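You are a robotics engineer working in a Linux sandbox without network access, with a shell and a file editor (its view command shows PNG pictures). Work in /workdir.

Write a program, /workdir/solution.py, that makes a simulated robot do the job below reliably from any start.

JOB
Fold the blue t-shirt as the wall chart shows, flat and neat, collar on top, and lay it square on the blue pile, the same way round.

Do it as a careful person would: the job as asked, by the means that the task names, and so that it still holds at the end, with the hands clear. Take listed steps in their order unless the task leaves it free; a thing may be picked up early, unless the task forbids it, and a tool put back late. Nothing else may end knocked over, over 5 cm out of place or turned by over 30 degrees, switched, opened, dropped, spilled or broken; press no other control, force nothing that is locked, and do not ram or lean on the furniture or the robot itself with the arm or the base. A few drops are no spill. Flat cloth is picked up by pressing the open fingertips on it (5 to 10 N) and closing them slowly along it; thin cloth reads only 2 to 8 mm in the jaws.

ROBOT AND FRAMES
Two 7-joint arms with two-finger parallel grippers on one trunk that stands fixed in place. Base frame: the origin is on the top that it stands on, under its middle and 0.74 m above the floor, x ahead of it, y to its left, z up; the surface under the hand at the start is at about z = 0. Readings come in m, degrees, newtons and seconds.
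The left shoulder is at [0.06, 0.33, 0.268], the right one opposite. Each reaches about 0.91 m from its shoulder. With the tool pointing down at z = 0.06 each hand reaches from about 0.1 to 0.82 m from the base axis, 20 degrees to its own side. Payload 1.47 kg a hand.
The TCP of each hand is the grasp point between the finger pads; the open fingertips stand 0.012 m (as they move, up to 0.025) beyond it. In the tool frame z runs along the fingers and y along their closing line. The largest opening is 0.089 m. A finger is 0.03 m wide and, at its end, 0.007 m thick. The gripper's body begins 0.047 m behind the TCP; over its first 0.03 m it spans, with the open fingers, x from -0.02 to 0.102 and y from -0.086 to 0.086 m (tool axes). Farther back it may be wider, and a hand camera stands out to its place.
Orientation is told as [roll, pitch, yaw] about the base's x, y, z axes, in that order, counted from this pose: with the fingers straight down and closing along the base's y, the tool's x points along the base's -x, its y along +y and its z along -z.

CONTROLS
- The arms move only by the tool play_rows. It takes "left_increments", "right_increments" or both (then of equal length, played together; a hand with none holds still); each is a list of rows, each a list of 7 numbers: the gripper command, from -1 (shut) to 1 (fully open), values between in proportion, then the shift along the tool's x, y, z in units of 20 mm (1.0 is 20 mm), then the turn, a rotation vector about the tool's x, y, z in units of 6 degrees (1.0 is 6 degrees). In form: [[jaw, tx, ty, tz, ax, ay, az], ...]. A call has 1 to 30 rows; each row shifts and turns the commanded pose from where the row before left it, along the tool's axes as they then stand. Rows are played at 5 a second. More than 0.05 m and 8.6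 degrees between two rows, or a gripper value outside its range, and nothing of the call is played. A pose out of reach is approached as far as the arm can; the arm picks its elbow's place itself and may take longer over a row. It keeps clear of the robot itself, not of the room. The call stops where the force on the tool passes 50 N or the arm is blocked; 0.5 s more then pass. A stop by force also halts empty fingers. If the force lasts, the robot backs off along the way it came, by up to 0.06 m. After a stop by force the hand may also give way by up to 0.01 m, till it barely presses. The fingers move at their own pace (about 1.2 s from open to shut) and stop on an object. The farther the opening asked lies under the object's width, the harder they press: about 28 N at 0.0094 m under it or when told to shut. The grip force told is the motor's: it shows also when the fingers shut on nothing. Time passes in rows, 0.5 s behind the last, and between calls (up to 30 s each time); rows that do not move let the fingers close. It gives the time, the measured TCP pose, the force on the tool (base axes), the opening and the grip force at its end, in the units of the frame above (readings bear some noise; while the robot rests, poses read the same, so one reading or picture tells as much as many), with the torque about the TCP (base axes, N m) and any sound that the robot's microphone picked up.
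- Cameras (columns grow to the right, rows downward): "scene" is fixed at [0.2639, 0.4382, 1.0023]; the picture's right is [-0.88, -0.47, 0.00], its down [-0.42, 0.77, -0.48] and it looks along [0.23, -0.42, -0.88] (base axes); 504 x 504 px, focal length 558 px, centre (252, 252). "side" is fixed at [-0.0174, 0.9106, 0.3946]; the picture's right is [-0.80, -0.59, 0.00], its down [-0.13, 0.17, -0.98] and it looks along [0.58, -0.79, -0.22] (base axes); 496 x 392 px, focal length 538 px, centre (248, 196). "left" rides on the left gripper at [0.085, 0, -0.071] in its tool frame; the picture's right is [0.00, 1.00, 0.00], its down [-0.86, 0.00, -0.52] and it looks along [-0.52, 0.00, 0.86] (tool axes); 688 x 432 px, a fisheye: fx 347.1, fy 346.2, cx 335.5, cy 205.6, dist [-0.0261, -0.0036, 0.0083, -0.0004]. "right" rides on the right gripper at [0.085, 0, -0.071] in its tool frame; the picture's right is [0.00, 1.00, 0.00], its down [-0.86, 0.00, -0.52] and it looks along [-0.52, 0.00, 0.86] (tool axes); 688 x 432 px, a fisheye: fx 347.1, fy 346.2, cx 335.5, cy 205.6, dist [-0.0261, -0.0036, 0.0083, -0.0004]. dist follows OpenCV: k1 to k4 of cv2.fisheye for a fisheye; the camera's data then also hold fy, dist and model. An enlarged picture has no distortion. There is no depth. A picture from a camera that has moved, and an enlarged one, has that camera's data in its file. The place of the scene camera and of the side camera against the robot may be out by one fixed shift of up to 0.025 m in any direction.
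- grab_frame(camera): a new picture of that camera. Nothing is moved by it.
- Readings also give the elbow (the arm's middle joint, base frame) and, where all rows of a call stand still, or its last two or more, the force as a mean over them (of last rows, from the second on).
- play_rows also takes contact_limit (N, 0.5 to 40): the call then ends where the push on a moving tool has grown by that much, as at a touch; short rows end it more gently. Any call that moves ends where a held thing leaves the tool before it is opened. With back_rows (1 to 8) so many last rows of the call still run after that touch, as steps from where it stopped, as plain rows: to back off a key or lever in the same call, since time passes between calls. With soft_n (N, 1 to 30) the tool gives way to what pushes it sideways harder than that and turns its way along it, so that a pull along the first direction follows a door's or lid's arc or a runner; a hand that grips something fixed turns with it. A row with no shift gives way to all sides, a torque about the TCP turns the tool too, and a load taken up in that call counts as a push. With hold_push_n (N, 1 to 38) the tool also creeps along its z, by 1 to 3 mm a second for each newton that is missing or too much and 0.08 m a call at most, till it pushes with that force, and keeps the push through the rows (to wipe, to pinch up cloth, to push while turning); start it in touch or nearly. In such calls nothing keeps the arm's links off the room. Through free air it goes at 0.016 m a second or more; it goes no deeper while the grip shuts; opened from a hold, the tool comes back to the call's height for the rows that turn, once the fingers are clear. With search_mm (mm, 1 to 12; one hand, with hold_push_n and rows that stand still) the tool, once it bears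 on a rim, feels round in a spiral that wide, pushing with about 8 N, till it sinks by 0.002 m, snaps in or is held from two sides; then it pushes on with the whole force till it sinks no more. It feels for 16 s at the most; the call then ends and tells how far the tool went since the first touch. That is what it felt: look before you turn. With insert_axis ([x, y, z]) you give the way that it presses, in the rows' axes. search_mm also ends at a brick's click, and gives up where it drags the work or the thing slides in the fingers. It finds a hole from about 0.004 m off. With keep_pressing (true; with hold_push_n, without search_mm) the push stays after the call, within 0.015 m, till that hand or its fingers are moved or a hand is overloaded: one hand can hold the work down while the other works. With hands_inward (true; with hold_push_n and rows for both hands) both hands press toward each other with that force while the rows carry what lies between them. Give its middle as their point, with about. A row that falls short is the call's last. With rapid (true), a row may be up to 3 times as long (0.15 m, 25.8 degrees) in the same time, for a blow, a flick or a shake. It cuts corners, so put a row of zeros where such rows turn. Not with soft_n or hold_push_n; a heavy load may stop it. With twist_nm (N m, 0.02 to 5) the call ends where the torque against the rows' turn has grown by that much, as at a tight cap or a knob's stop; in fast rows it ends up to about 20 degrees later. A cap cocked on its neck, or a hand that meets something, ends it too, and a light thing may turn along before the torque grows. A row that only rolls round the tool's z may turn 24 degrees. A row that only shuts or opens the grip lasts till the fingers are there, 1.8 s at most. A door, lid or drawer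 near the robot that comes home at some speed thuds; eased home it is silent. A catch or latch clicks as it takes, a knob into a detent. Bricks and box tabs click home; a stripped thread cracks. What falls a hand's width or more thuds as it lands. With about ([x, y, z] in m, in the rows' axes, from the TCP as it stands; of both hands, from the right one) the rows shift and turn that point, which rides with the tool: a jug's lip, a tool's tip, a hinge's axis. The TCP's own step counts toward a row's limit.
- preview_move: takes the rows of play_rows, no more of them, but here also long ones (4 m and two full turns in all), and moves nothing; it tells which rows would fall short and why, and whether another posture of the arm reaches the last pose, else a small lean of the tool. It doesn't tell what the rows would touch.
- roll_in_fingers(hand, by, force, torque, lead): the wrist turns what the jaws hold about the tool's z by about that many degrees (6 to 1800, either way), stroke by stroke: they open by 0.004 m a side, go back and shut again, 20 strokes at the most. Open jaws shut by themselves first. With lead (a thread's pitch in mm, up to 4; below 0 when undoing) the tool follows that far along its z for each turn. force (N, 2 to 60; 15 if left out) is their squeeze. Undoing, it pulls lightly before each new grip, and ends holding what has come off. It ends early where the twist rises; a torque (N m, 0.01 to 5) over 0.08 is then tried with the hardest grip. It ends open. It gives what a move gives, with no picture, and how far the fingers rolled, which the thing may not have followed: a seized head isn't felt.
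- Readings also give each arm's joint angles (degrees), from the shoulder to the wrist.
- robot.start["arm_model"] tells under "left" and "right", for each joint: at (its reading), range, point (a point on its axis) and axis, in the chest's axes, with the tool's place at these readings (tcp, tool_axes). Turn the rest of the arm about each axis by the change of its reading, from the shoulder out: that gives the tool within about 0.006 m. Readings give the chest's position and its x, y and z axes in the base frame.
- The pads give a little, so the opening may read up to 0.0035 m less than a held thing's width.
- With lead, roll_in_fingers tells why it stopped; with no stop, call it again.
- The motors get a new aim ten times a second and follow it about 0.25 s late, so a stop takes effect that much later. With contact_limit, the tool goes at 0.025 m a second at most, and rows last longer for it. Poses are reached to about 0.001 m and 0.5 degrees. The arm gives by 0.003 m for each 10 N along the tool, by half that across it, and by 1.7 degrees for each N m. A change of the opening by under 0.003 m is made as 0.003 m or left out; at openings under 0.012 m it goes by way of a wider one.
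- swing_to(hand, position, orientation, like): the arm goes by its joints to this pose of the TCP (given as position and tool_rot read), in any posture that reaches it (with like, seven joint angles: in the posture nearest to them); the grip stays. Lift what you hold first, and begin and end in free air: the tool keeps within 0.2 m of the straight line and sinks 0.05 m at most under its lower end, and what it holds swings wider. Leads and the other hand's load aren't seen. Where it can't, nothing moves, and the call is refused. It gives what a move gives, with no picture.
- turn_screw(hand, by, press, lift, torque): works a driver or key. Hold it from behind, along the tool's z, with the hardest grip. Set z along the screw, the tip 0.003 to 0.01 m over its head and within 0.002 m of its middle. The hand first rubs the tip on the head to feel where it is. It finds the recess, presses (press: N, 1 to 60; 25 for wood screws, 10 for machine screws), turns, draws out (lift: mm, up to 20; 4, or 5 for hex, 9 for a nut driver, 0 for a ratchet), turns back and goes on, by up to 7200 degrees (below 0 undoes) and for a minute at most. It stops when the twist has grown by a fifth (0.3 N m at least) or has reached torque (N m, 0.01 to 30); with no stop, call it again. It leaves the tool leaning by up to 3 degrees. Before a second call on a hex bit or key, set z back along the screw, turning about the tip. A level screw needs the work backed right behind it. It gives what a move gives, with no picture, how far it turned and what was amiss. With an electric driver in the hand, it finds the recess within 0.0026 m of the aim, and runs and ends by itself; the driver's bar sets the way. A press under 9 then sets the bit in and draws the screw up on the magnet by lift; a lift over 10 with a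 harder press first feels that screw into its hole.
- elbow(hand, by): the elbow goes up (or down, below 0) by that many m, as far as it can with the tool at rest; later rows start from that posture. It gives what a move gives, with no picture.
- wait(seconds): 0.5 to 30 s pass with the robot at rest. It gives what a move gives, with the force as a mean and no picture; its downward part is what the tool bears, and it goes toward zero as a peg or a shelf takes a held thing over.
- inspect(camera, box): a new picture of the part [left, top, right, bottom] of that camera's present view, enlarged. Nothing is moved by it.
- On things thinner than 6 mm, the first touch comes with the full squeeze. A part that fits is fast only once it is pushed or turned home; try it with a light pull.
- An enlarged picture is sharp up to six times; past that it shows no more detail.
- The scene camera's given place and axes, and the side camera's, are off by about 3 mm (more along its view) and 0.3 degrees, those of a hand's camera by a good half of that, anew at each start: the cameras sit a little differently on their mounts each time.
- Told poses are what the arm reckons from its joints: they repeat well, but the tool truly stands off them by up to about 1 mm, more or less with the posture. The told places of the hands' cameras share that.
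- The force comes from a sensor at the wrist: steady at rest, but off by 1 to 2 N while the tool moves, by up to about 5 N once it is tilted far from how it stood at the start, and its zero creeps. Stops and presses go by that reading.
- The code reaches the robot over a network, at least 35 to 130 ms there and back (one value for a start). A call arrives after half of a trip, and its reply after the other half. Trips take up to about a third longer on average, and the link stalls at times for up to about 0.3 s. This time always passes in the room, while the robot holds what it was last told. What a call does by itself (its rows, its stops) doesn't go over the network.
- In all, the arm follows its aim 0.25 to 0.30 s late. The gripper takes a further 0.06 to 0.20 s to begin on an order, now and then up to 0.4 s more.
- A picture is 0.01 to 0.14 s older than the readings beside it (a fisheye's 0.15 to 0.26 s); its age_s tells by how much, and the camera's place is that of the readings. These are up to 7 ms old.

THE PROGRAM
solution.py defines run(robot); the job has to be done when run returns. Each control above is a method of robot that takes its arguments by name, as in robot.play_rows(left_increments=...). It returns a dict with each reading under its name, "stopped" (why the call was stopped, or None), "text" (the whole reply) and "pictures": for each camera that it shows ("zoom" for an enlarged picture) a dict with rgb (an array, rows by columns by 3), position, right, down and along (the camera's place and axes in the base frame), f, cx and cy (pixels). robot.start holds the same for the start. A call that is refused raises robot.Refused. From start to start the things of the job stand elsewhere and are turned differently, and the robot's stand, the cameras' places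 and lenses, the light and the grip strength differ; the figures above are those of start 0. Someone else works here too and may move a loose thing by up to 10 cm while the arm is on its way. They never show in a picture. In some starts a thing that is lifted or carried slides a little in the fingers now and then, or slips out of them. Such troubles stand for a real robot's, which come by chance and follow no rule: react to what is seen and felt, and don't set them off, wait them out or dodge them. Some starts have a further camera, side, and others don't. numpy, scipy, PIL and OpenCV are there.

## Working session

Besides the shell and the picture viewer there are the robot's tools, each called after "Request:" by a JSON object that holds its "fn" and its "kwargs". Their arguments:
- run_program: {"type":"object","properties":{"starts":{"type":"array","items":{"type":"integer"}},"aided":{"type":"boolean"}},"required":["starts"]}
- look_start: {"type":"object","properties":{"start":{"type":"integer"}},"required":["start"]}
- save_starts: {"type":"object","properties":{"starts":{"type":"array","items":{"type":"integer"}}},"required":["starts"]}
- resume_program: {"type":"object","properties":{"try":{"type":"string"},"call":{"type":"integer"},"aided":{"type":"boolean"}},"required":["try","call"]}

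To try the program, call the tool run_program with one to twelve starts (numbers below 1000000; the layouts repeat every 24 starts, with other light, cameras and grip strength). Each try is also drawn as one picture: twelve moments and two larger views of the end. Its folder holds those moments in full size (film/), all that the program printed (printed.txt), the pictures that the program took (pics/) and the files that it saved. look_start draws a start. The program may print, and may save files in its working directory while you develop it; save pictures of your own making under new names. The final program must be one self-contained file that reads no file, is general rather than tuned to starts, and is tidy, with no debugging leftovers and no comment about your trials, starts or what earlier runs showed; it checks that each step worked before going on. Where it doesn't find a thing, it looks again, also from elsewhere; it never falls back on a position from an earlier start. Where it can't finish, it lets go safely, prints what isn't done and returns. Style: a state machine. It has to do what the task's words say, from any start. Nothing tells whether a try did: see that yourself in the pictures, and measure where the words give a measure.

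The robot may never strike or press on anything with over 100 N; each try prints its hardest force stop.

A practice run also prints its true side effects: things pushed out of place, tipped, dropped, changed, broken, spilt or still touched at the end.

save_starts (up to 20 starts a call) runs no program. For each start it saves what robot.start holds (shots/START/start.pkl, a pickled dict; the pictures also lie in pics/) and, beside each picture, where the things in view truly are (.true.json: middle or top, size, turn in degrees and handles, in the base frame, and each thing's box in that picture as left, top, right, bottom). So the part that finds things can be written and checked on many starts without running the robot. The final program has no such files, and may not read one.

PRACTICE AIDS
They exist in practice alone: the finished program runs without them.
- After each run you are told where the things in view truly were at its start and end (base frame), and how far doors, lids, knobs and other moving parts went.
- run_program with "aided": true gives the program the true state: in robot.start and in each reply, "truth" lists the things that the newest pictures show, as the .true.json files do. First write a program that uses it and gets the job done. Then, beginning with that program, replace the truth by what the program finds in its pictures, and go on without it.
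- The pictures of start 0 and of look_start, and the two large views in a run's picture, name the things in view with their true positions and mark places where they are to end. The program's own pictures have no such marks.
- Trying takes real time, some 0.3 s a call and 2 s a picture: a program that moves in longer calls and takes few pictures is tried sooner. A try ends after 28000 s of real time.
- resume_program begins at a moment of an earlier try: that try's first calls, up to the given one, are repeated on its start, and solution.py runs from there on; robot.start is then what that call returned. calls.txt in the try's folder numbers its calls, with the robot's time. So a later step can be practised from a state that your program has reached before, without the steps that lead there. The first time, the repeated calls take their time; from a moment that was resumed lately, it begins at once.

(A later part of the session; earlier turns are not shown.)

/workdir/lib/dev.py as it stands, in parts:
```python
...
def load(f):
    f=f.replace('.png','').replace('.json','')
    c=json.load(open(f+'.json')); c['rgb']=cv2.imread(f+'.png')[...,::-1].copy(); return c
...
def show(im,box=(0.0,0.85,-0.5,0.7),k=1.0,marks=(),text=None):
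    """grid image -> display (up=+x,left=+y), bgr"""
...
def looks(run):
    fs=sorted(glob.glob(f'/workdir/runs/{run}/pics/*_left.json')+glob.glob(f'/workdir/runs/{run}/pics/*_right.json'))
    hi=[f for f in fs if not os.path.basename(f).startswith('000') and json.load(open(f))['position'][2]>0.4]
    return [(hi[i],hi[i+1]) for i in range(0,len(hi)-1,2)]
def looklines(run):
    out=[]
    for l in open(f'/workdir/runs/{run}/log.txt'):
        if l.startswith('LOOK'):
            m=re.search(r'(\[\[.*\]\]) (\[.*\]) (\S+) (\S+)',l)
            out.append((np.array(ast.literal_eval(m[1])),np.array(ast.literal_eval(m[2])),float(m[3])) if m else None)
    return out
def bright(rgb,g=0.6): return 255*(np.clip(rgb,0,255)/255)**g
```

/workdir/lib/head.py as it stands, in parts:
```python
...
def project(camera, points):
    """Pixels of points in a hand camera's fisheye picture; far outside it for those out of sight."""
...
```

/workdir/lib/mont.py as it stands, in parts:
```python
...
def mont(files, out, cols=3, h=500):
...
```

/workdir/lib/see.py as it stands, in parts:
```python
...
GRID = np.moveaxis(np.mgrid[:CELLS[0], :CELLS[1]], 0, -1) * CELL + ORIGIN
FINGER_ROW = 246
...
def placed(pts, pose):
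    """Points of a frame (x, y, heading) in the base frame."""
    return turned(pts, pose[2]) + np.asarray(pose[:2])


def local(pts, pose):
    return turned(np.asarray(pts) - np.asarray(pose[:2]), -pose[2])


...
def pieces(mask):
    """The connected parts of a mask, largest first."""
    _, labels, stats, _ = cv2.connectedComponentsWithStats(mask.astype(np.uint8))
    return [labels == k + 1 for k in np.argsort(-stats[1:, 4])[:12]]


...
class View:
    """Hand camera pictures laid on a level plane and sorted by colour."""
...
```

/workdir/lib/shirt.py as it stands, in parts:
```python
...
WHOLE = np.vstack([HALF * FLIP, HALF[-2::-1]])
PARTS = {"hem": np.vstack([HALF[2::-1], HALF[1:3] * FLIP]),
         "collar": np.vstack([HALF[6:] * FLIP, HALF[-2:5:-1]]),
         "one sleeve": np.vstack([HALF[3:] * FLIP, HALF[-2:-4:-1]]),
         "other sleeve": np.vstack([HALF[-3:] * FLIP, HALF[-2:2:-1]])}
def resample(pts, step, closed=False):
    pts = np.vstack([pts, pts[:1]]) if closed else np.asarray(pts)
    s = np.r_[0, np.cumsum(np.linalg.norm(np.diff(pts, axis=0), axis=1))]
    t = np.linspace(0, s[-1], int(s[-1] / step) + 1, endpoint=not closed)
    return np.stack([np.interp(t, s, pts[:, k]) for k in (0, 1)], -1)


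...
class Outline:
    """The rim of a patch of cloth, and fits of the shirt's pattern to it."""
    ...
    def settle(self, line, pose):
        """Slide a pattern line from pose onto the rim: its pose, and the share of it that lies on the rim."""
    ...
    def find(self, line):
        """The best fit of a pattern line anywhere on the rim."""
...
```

View /workdir/v/s8a.png

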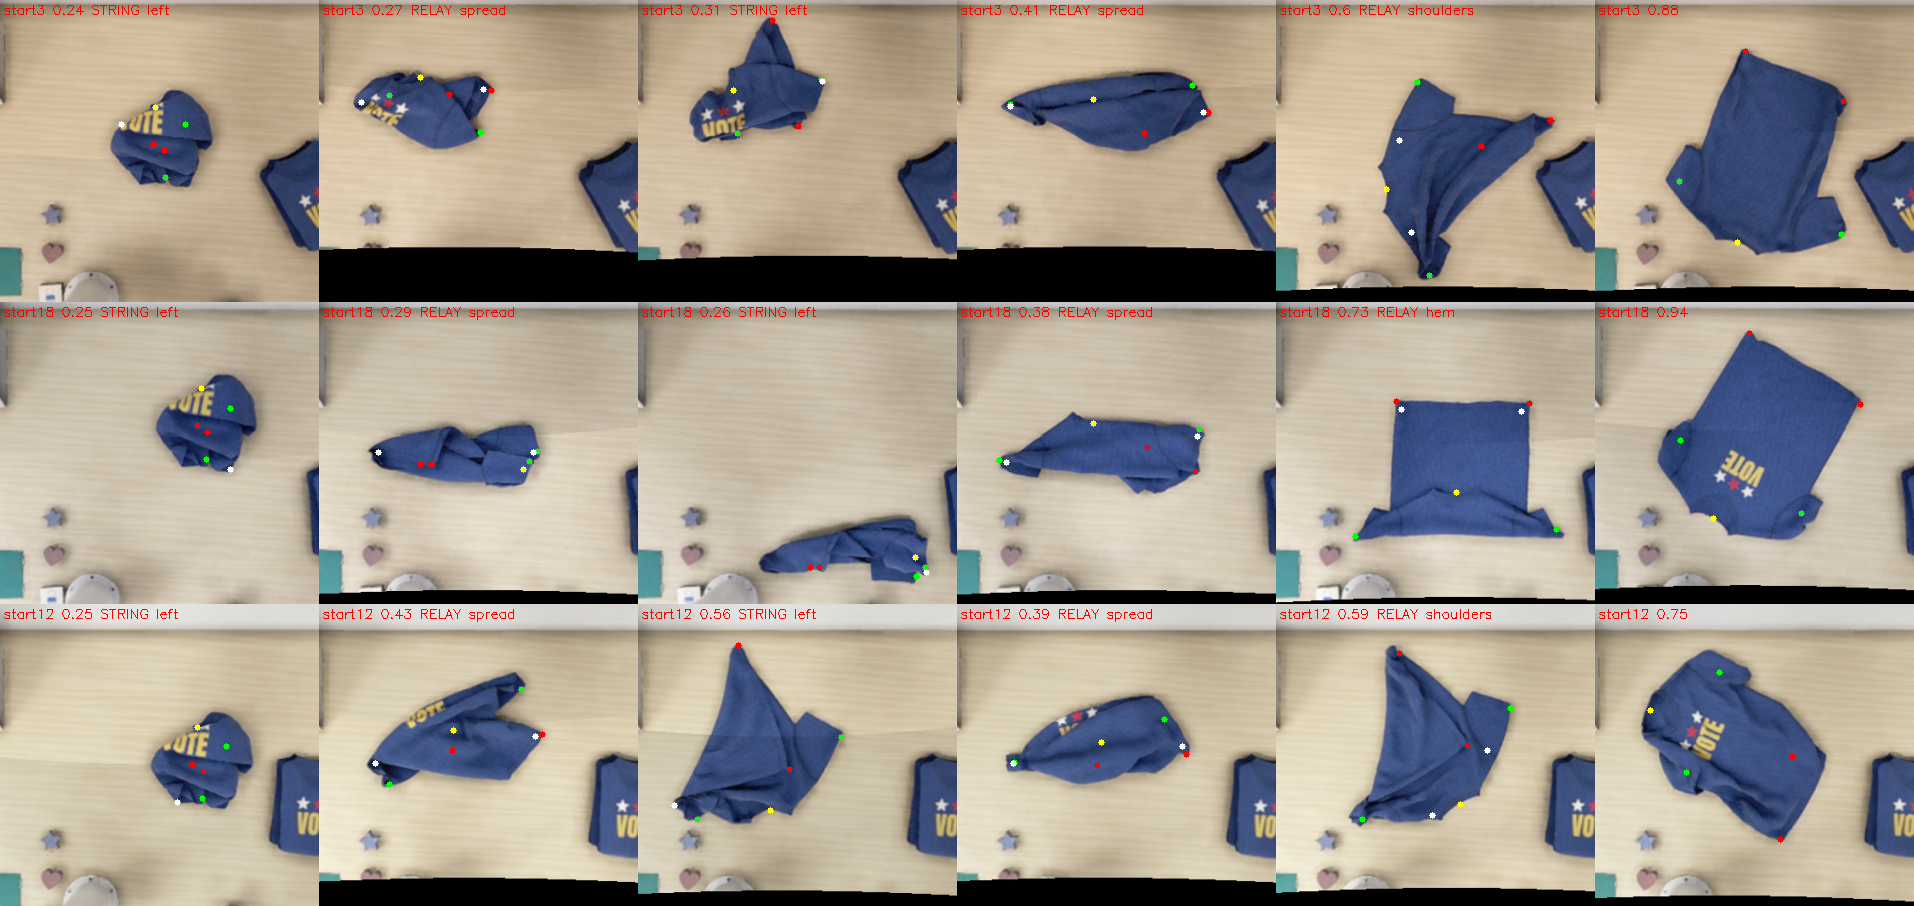

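View /workdir/v/s8b.png

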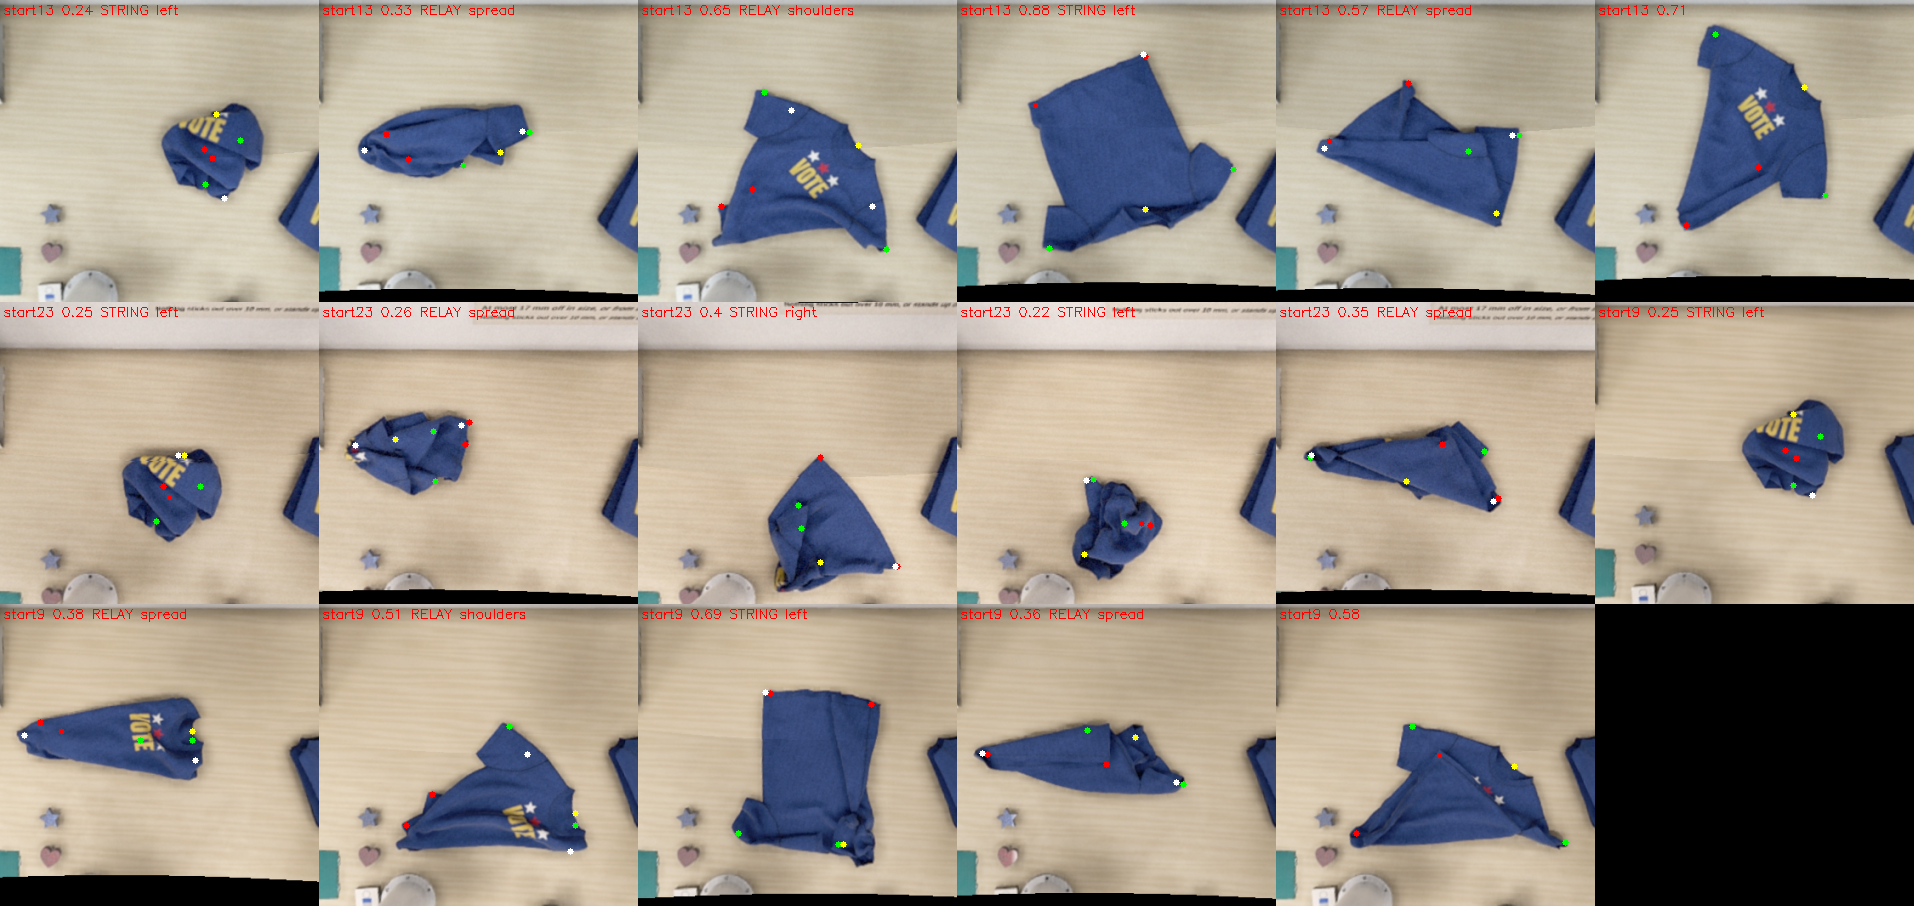

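View /workdir/v/s8c.png

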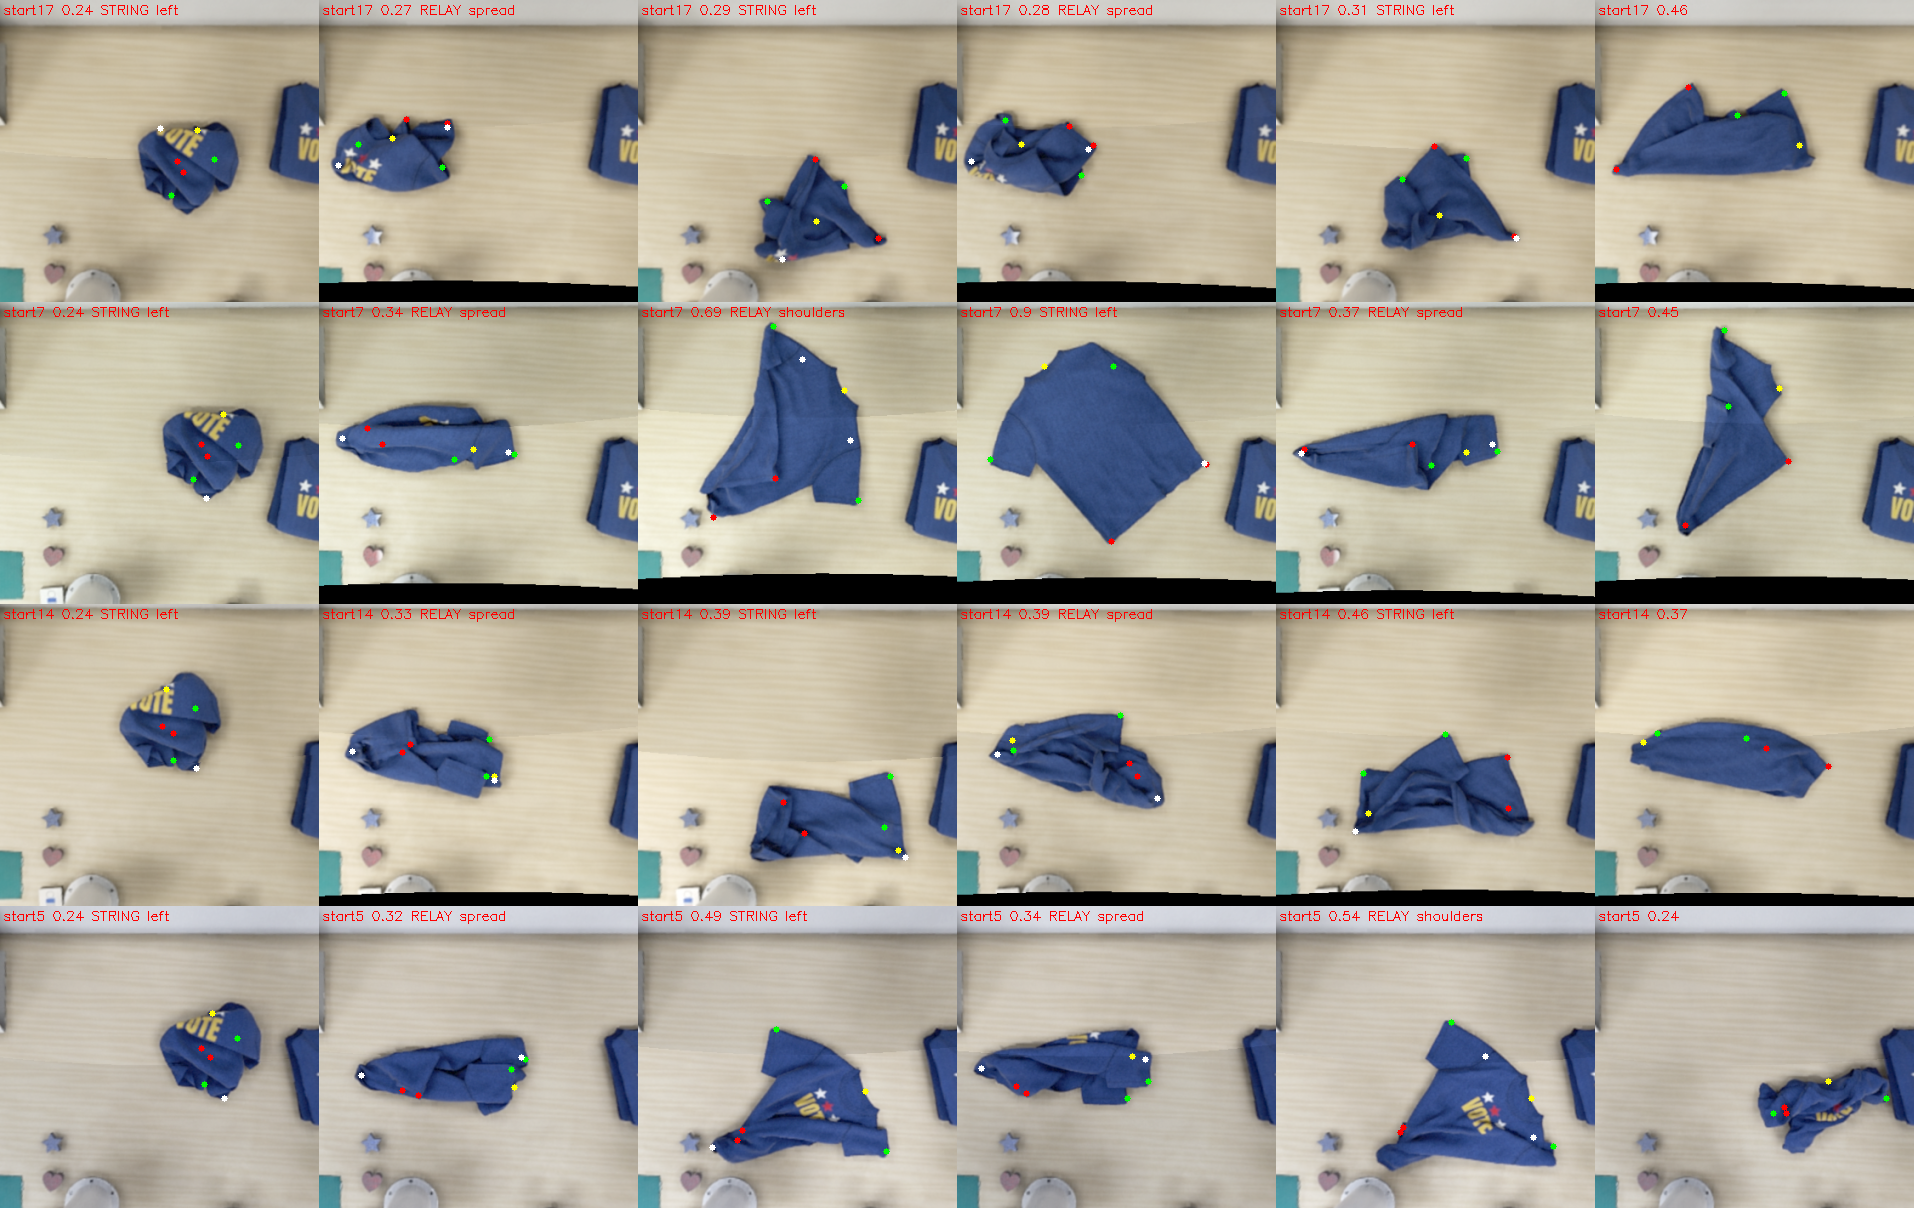

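```bash
cd /workdir; for s in 7 13 9; do echo == $s; grep -v '^#' runs/008_start$s/log.txt | grep -A1 LOOK | sed -n '7,12p' | cut -c1-260; done
cat > t2.py <<'EOF'
from lib.dev import *
ims=[]
for run,n in (('008_start7',3),('008_start13',3),('008_start18',5),('008_start3',5),('008_start18',4),('008_start13',5)):
    v=View([load(f) for f in looks(run)[n]])
    m=[p for p in pieces(v.cloth) if GRID[p].mean(0)[1]>-0.1][0]
    o=Outline(m)
    fits=[o.find(l) for l in PARTS.values()]
    w=max((o.settle(WHOLE,p) for p,_ in fits),key=lambda f:f[1])
    pose=w[0]
    g=np.moveaxis(np.mgrid[0.5:-0.06:-0.001,0.29:-0.29:-0.001],0,-1)
    pts=placed(g,pose)
    img=np.zeros((*g.shape[:2],3),np.float32); best=np.zeros(g.shape[:2])
    for c in v.pictures:
        uv=project(c,np.dstack([pts,np.full(g.shape[:2],0.003)])).astype(np.float32)
        room=np.minimum(uv[...,1]-2,FINGER_ROW-uv[...,1])
        top=cv2.remap(c['rgb'],uv[...,0],uv[...,1],cv2.INTER_CUBIC); img[room>best]=top[room>best]; best=np.maximum(best,room)
    img=np.clip(img*1.8,0,255).astype(np.uint8)[...,::-1].copy()
    for p in resample(WHOLE,0.006,True): cv2.circle(img,(int((0.29-p[1])*1000),int((0.5-p[0])*1000)),0,(0,0,255),-1)
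    T=looklines(run)[n]
    print(run,n,w,np.round(local(T[0][:,:2],pose),3).tolist(),T[0][:,2],local(T[1][:2],pose))
    ims.append(img)
mont(ims,'v/a.png',3,560)
EOF
python3 t2.py
```

```text
== 7
LOOK 40 pile [  0.315  -0.186 -10.85 ] area 0.0991 [[0.251, 0.371, 0.002], [0.344, 0.225, 0.01], [0.702, 0.231, 0.027], [0.293, 0.031, 0.008]] [0.551, 0.064, 0.002] 0.69 0.033
JUDGE {'hem': 0.53, 'collar': 0.66, 'one sleeve': 0.86, 'other sleeve': 0.49} (array([  0.345,   0.451, -61.839]), 0.2872272728930689)
--
LOOK 58 pile [  0.315  -0.188 -11.523] area 0.1315 [[0.376, -0.038, 0.002], [0.195, 0.185, 0.008], [0.389, 0.469, 0.002], [0.607, 0.18, 0.001]] [0.607, 0.342, 0.002] 0.9 0.025
JUDGE {'hem': 0.76, 'collar': 0.61, 'one sleeve': 0.66, 'other sleeve': 0.74} (array([ 0.29 ,  0.069, 41.295]), 0.5167757879954535)
--
== 13
LOOK 39 pile [  0.275  -0.229 -29.515] area 0.0947 [[0.273, 0.353, 0.002], [0.314, 0.28, 0.001], [0.172, -0.036, 0.011], [0.542, 0.251, 0.01]] [0.416, 0.029, 0.002] 0.65 0.043
JUDGE {'hem': 0.6, 'collar': 0.75, 'one sleeve': 0.55, 'other sleeve': 0.92} (array([  0.147,   0.377, -51.955]), 0.3413420363891204)
--
LOOK 57 pile [  0.276  -0.229 -28.817] area 0.1322 [[0.511, 0.364, 0.012], [0.625, 0.106, 0.009], [0.36, -0.102, 0.006], [0.174, 0.331, 0.01]] [0.266, 0.106, 0.021] 0.88 0.047
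JUDGE {'hem': 0.71, 'collar': 0.49, 'one sleeve': 0.62, 'other sleeve': 0.63} (array([  0.577,   0.249, 202.686]), 0.5825629931274462)
--
== 9
LOOK 40 pile [ 0.354 -0.248 22.498] area 0.074 [[0.238, 0.344, 0.013], [0.31, 0.283, 0.002], [0.237, -0.055, 0.001], [0.471, 0.1, 0.009]] [0.266, -0.054, 0.002] 0.51 0.042
JUDGE {'hem': 0.59, 'collar': 0.56, 'one sleeve': 0.52, 'other sleeve': 0.81} (array([  0.164,   0.375, -76.467]), 0.2470131233309471)
--
LOOK 58 pile [ 0.353 -0.246 23.803] area 0.1018 [[0.549, 0.238, 0.002], [0.522, -0.001, 0.014], [0.192, 0.077, 0.029], [0.218, 0.313, 0.009]] [0.192, 0.066, 0.012] 0.69 0.046
JUDGE {'hem': 0.69, 'collar': 0.46, 'one sleeve': 0.64, 'other sleeve': 0.59} (array([  0.513,  -0.159, 120.92 ]), 0.22581119904709415)
--
008_start7 3 (array([ 0.29 ,  0.069, 41.295]), 0.5167757879954535) [[-0.006, -0.137], [0.005, 0.15], [0.338, 0.235], [0.311, -0.126]] [0.002 0.008 0.002 0.001] [ 0.418 -0.004]
008_start13 3 (array([  0.577,   0.249, 202.686]), 0.5825629931274462) [[0.017, -0.132], [0.011, 0.15], [0.336, 0.24], [0.34, -0.232]] [0.012 0.009 0.006 0.01 ] [0.342 0.011]
008_start18 5 (array([  0.613,   0.055, 149.74 ]), 0.5227298631555543) [[0.016, 0.16], [0.005, -0.149], [0.305, -0.162], [0.309, 0.17]] [0.006 0.008 0.001 0.001] [ 0.423 -0.003]
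008_start3 5 (array([   0.59 ,    0.055, -202.862]), 0.33527161956956747) [[0.012, -0.148], [0.03, 0.11], [0.319, 0.228], [0.354, -0.172]] [0.009 0.002 0.01  0.001] [0.432 0.011]
008_start18 4 (array([   0.524,    0.112, -180.921]), 0.5419568148006744) [[-0.0, 0.16], [0.0, -0.154], [0.321, -0.245], [0.297, 0.229]] [0.008 0.011 0.015 0.006] [ 0.214 -0.009]
008_start13 5 (array([  0.326,   0.428, -58.148]), 0.36483790117718745) [[0.245, -0.107], [0.028, -0.133], [0.345, -0.246], [0.325, 0.214]] [0.002 0.016 0.011 0.007] [ 0.438 -0.003]
```

View /workdir/v/a.png

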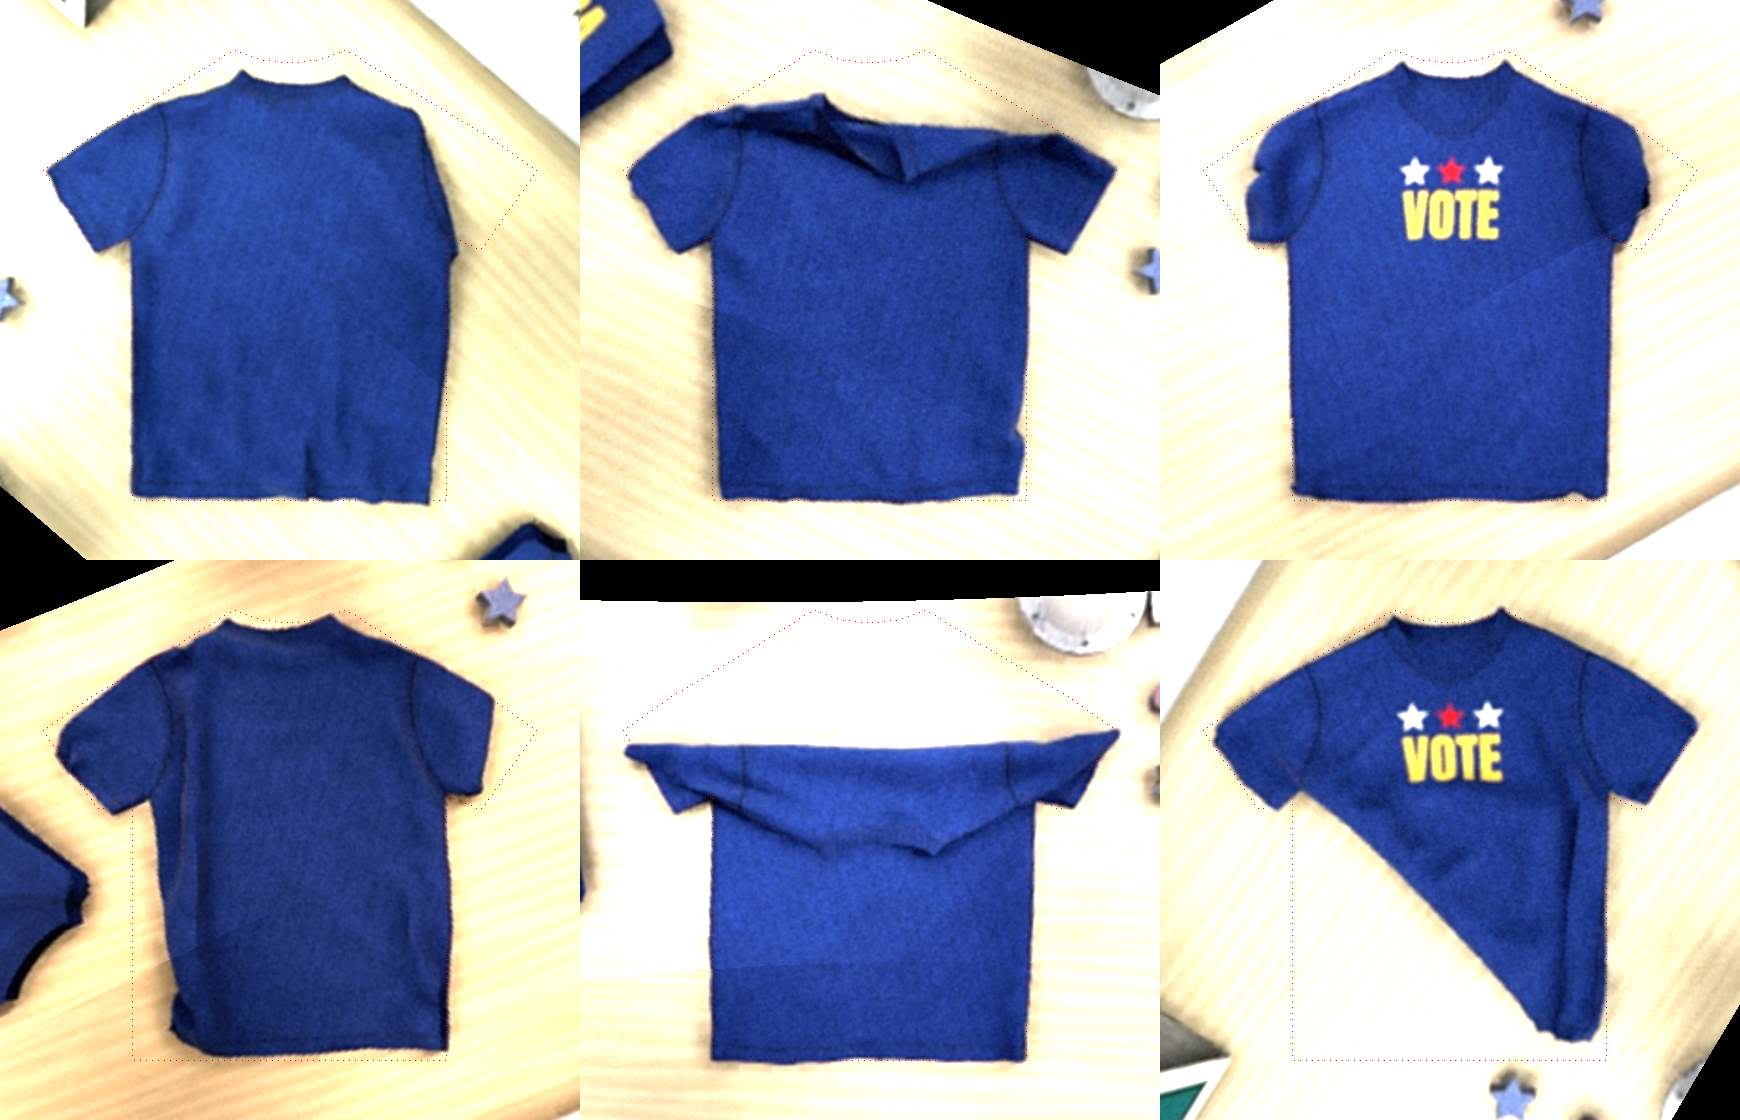

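```bash
cd /workdir; cat > t3.py <<'EOF'
from lib.dev import *
ims=[]
for s in SURVEYS:
    v=View([load(f'/workdir/runs/007_start{s}/pics/{n}') for n in ('005_left','008_left','006_right','009_right')])
    g=[(np.array([[x,y] for x in np.arange(0.1,0.81,0.1) for y in np.arange(-0.4,0.71,0.1)]),(0,0,255))]
    ims.append(show(v.rgb,box=(0.0,0.85,-0.5,0.74),k=0.75,marks=g+[(np.array([0.06,0.33]),(0,255,0)),(np.array([0.06,-0.33]),(0,255,0)),(np.array([0.3,0]),(255,255,0))],text=str(s)))
mont(ims,'v/a.png',4,ims[0].shape[0])
EOF
python3 t3.py
```

```text
(no output)
```

View /workdir/v/a.png

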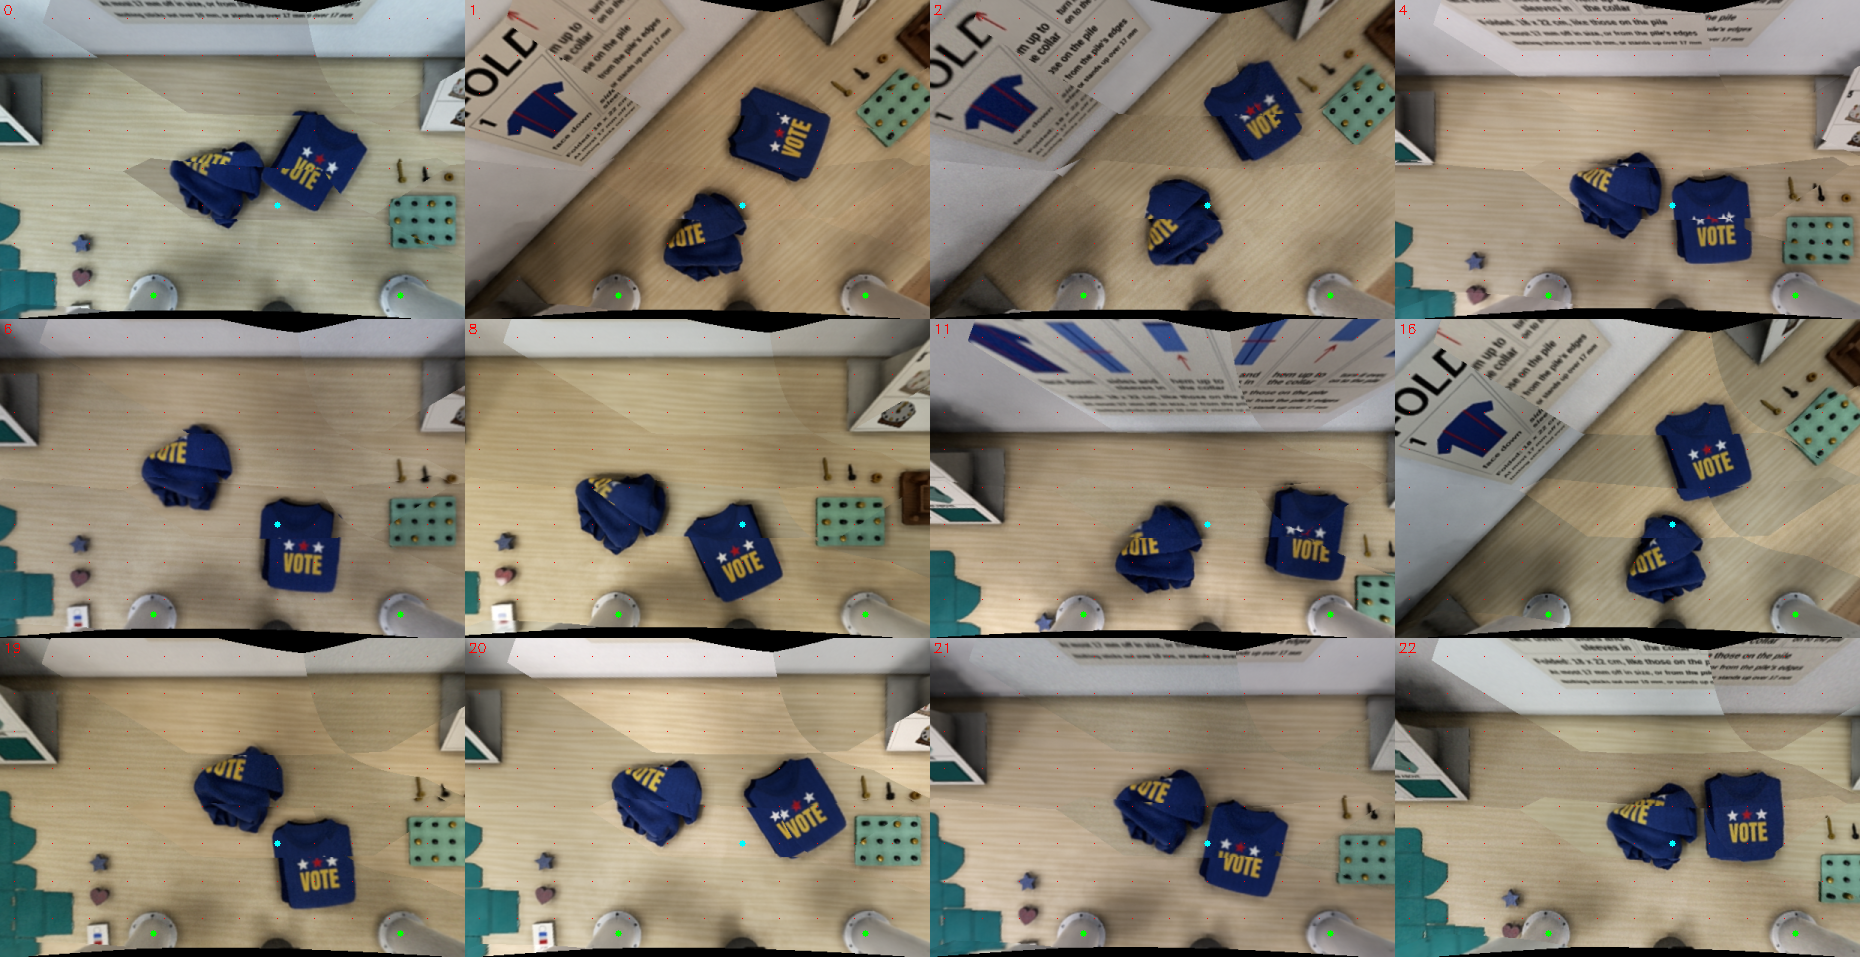

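```bash
cd /workdir; cat > solution.py <<'EOF'
import time
def run(robot):
    print("begin", time.time())
    for i in range(20): robot.wait(seconds=1.0)
    print("end", time.time())
EOF
```

```text
(no output)
```

Request:
{"fn": "run_program", "kwargs": {"starts": [3], "aided": true}}

```text
start 3: the program ran to its end; ended at 31 s after 20 calls; force stops 0; side effects: none; picture: runs/009_start3/film.png
truly, at the start (base frame, m): blue t-shirt middle [0.43, 0.158, 0.022], its own corners (two of the hem, then the upper outer ends) [[0.42, 0.188, 0.001], [0.405, 0.162, 0.002], [0.466, 0.112, 0.001], [0.342, 0.159, 0.006]], the middle of its top edge [0.507, 0.183, 0.012], 24% lying open; folded blue t-shirt middle [0.306, -0.183, 0.031], turned -61.0 degrees; folded blue t-shirt middle [0.312, -0.178, 0.01], turned -64.0 degrees; star paperweight middle [0.255, 0.421, 0.008], turned -82.0 degrees; teal mailer right lid wing middle [0.313, 0.632, 0.002], turned to 0.0 degrees (shut 90.0, open 0.0); mailer leaflet middle [0.607, 0.746, 0.133], turned -90.0 degrees; heart paperweight middle [0.163, 0.421, 0.008], turned -100.0 degrees; teal mailer tuck flap middle [0.405, 0.746, 0.002], turned to -0.0 degrees (shut 90.0, open 0.0); teal mailer right back ear middle [0.215, 0.623, 0.002], turned to 0.0 degrees (shut 90.0, open 0.0)
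truly, at the end (base frame, m): blue t-shirt middle [0.43, 0.158, 0.022], its own corners (two of the hem, then the upper outer ends) [[0.42, 0.188, 0.001], [0.405, 0.162, 0.002], [0.466, 0.112, 0.001], [0.342, 0.159, 0.006]], the middle of its top edge [0.507, 0.183, 0.012], 24% lying open; folded blue t-shirt middle [0.306, -0.183, 0.031], turned -61.0 degrees; folded blue t-shirt middle [0.312, -0.178, 0.01], turned -64.0 degrees; star paperweight middle [0.255, 0.421, 0.008], turned -82.0 degrees; teal mailer right lid wing middle [0.313, 0.632, 0.002], turned to 0.0 degrees (shut 90.0, open 0.0); mailer leaflet middle [0.607, 0.746, 0.133], turned -90.0 degrees; heart paperweight middle [0.163, 0.421, 0.008], turned -100.0 degrees; teal mailer tuck flap middle [0.405, 0.746, 0.002], turned to -0.0 degrees (shut 90.0, open 0.0); teal mailer right back ear middle [0.215, 0.623, 0.002], turned to 0.0 degrees (shut 90.0, open 0.0)
truly, parts that move: teal mailer right lid wing turns from 90 (shut) to 0 (open) degrees: 0 at the start, 0 to 0 on the way, 0 at the end; teal mailer tuck flap turns from 90 (shut) to 0 (open) degrees: -0 at the start, -0 to -0 on the way, -0 at the end; teal mailer right back ear turns from 90 (shut) to 0 (open) degrees: 0 at the start, 0 to 0 on the way, 0 at the end
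begin 1798364653.5710914
end 1798364677.4804301
```

Request:
{"fn": "resume_program", "kwargs": {"try": "008_start18", "call": 3, "aided": true}}

```text
start 18: the program ran to its end; ended at 37 s after 20 calls; force stops 0; side effects: none; picture: runs/010_start18/film.png
truly, at the start (base frame, m): blue t-shirt middle [0.477, 0.055, 0.022], its own corners (two of the hem, then the upper outer ends) [[0.468, 0.085, 0.001], [0.452, 0.06, 0.002], [0.509, 0.007, 0.001], [0.388, 0.062, 0.006]], the middle of its top edge [0.555, 0.075, 0.012], 25% lying open; star paperweight middle [0.255, 0.421, 0.008], turned -82.0 degrees; folded blue t-shirt middle [0.273, -0.269, 0.031], turned -84.0 degrees; folded blue t-shirt middle [0.285, -0.26, 0.01], turned -87.0 degrees; heart paperweight middle [0.163, 0.421, 0.008], turned -100.0 degrees; teal mailer right lid wing middle [0.313, 0.632, 0.002], turned to 0.0 degrees (shut 90.0, open 0.0); minute hand middle [0.446, -0.426, 0.004], turned -82.0 degrees; small hour marker middle [0.353, -0.422, 0.012], turned -90.0 degrees
truly, at the end (base frame, m): blue t-shirt middle [0.477, 0.055, 0.022], its own corners (two of the hem, then the upper outer ends) [[0.468, 0.085, 0.001], [0.452, 0.06, 0.002], [0.509, 0.007, 0.001], [0.388, 0.062, 0.006]], the middle of its top edge [0.555, 0.075, 0.012], 25% lying open; folded blue t-shirt middle [0.273, -0.269, 0.031], turned -84.0 degrees; folded blue t-shirt middle [0.285, -0.26, 0.01], turned -87.0 degrees; large hour marker middle [0.308, -0.422, 0.012], turned -90.0 degrees; small hour marker middle [0.263, -0.422, 0.012], turned -90.0 degrees; small hour marker middle [0.353, -0.422, 0.012], turned -90.0 degrees; star paperweight middle [0.255, 0.421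, 0.008], turned -82.0 degrees; heart paperweight middle [0.163, 0.421, 0.008], turned -100.0 degrees
truly, parts that move: teal mailer right lid wing turns from 90 (shut) to 0 (open) degrees: 0 at the start, 0 to 0 on the way, 0 at the end
begin 1798364722.1545916
end 1798364750.0766025
```

```bash
cd /workdir; sed -n 1,200p e4.py | grep -n -i -A14 'def stretch' | head -50; grep -h -i -B1 -A2 'stretch' runs/006_start3/log.txt runs/006_start7/log.txt runs/006_start12/log.txt | cut -c1-250 | head -50; echo; grep -B3 -A3 'short 0.2' runs/008_start5/log.txt | cut -c1-250; grep -B4 -A2 SLIP runs/008_start23/log.txt | cut -c1-250
```

```text
length 0.4307325631085192
#15 [315s t=31.2] stretch  | l [0.249 0.4   0.381] [-90   0   0] F[-0.2, -1.1, -0.1] w2.6 | r [ 0.249 -0.03   0.38 ] [-90   0   0] F[0.0, 1.5, -0.3] w3.5
   truth [[0.253, 0.346, 0.316], [0.207, 0.207, 0.245], [0.246, -0.061, 0.377], [0.246, 0.403, 0.35]] [0.226, 0.174, 0.307] 0.24 0.413
#18 [382s t=34.7] lay  | l [0.581 0.404 0.036] [-90   0   0] F[-0.4, -1.0, 0.3] w2.6 | r [ 0.581 -0.028  0.036] [-90   0   0] F[-0.1, 1.4, 0.3] w3.5
--
length 0.5023779420198053
#15 [418s t=35.4] stretch  | l [0.249 0.471 0.379] [-90   0   0] F[-0.3, -0.3, -0.7] w2.7 | r [ 0.25  -0.03   0.379] [-90   0   0] F[0.4, 0.1, -0.2] w0.0
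   truth [[0.228, 0.426, 0.041], [0.404, 0.31, 0.004], [0.292, 0.405, 0.001], [0.27, 0.508, 0.344]] [0.227, 0.416, 0.103] 0.16 0.362
#18 [495s t=39.0] lay  | l [0.58  0.473 0.035] [-90   0   0] F[-0.5, 0.0, 0.4] w2.7 | r [ 0.58  -0.029  0.034] [-90   0   0] F[0.0, 0.5, 0.0] w0.0
--
length 0.49367717915320014
#15 [381s t=34.8] stretch  | l [0.252 0.465 0.379] [-90   0   0] F[0.3, -0.6, -0.2] w2.9 | r [ 0.251 -0.03   0.381] [-90   0   0] F[0.1, 0.1, -0.1] w0.0
   truth [[0.275, 0.501, 0.069], [0.314, 0.361, 0.002], [0.385, 0.378, 0.002], [0.276, 0.448, 0.296]] [0.228, 0.531, 0.093] 0.17 0.363
#18 [451s t=38.4] lay  | l [0.58  0.464 0.035] [-90   0   0] F[0.2, -0.3, 0.1] w2.9 | r [ 0.58  -0.03   0.035] [-90   0   0] F[0.2, 0.1, 0.0] w0.0

#74 [1640s t=144.0] down  | l [0.413 0.036 0.004] [-150    0    0] F[0.0, -0.2, 0.3] w39.6 | r [ 0.222 -0.074  0.004] [30  0  0] F[0.2, -0.5, 3.9] w40.5
#75 [1669s t=146.3] pinch  | l [0.407 0.052 0.002] [-150    0    0] F[0.3, -1.8, 5.7] w3.2 | r [ 0.216 -0.054  0.004] [30  0  1] F[0.8, -1.3, 8.3] w4.3
#76 [1710s t=149.6] lift stopped in row 14 (right hand): the force on the tool passed its limit | l [0.293 0.106 0.284] [-80   1  -7] F[-1.7, -0.8, -0.8] w2.8 | r [ 0.321 -0.077  0.287] [99 -1  8] F[0.8, -0.1, 1.0] w3.2
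   short 0.2266 [array([ 95., -50., -37., 136., -26.,  80., -10.]), array([ 37., -26.,   2., 130.,   8.,  73., -62.])]
SLIPPED the cloth did not come along
#77 [1729s t=151.0] open  | l [0.295 0.108 0.284] [-79   1  -5] F[-0.2, 0.2, 0.0] w30.0 | r [ 0.321 -0.077  0.287] [99 -1  8] F[0.2, 0.1, 0.0] w30.0
#78 [1738s t=152.4] away  | l [0.294 0.112 0.374] [-79   1  -5] F[-0.2, 0.1, 0.0] w30.0 | r [ 0.321 -0.082  0.376] [99 -1  8] F[0.3, 0.2, 0.0] w30.0
#44 [924s t=80.8] down  | l [0.269 0.241 0.38 ] [0 0 0] F[-0.3, 0.2, 0.3] w88.8 | r [ 0.147 -0.041  0.005] [-29   0   0] F[-0.2, 0.1, 0.1] w40.3
#45 [974s t=84.4] pinch  | l [0.269 0.241 0.38 ] [0 0 0] F[-0.5, 0.3, -0.1] w88.8 | r [ 0.148 -0.038  0.002] [-30   0   1] F[0.8, 1.3, 5.0] w3.6
#46 [1032s t=87.8] lift stopped in row 15 (left hand): the force on the tool passed its limit  | l [0.278 0.255 0.388] [ 3  0 -5] F[4.3, 1.6, 1.4] w88.8 | r [0.237 0.19  0.348] [-24   5  16] F[-3.1, -0.7, -4.5] w3.6
   short 0.2433 [array([ 26.,  -1.,  45., 100.,   2.,  65.,  94.])]
SLIPPED the cloth did not come along
#47 [1061s t=89.2] open  | l [0.277 0.256 0.389] [ 2  0 -4] F[-0.5, 0.5, 0.2] w30.4 | r [0.237 0.19  0.35 ] [-24   5  16] F[0.0, 0.0, -0.3] w29.6
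#48 [1075s t=90.6] away  | l [0.277 0.258 0.479] [ 2  0 -4] F[0.0, 0.7, 0.0] w30.4 | r [0.234 0.178 0.438] [-24   5  16] F[0.4, 0.1, -0.6] w29.6
```

```bash
cd /workdir; python3 - <<'EOF'
from lib.dev import *
ims=[]
for f in ('008_start18/pics/099_left','008_start18/pics/101_left','008_start18/pics/096_side','008_start3/pics/102_left','008_start3/pics/104_left','008_start3/pics/100_side'):
    im=cv2.imread(f'runs/{f}.png'); im=np.clip(bright(im,0.7),0,255).astype(np.uint8)
    ims.append(im[130:,120:560] if 'left' in f else im)
mont(ims,'v/a.png',3,420)
EOF
```

```text
(no output)
```

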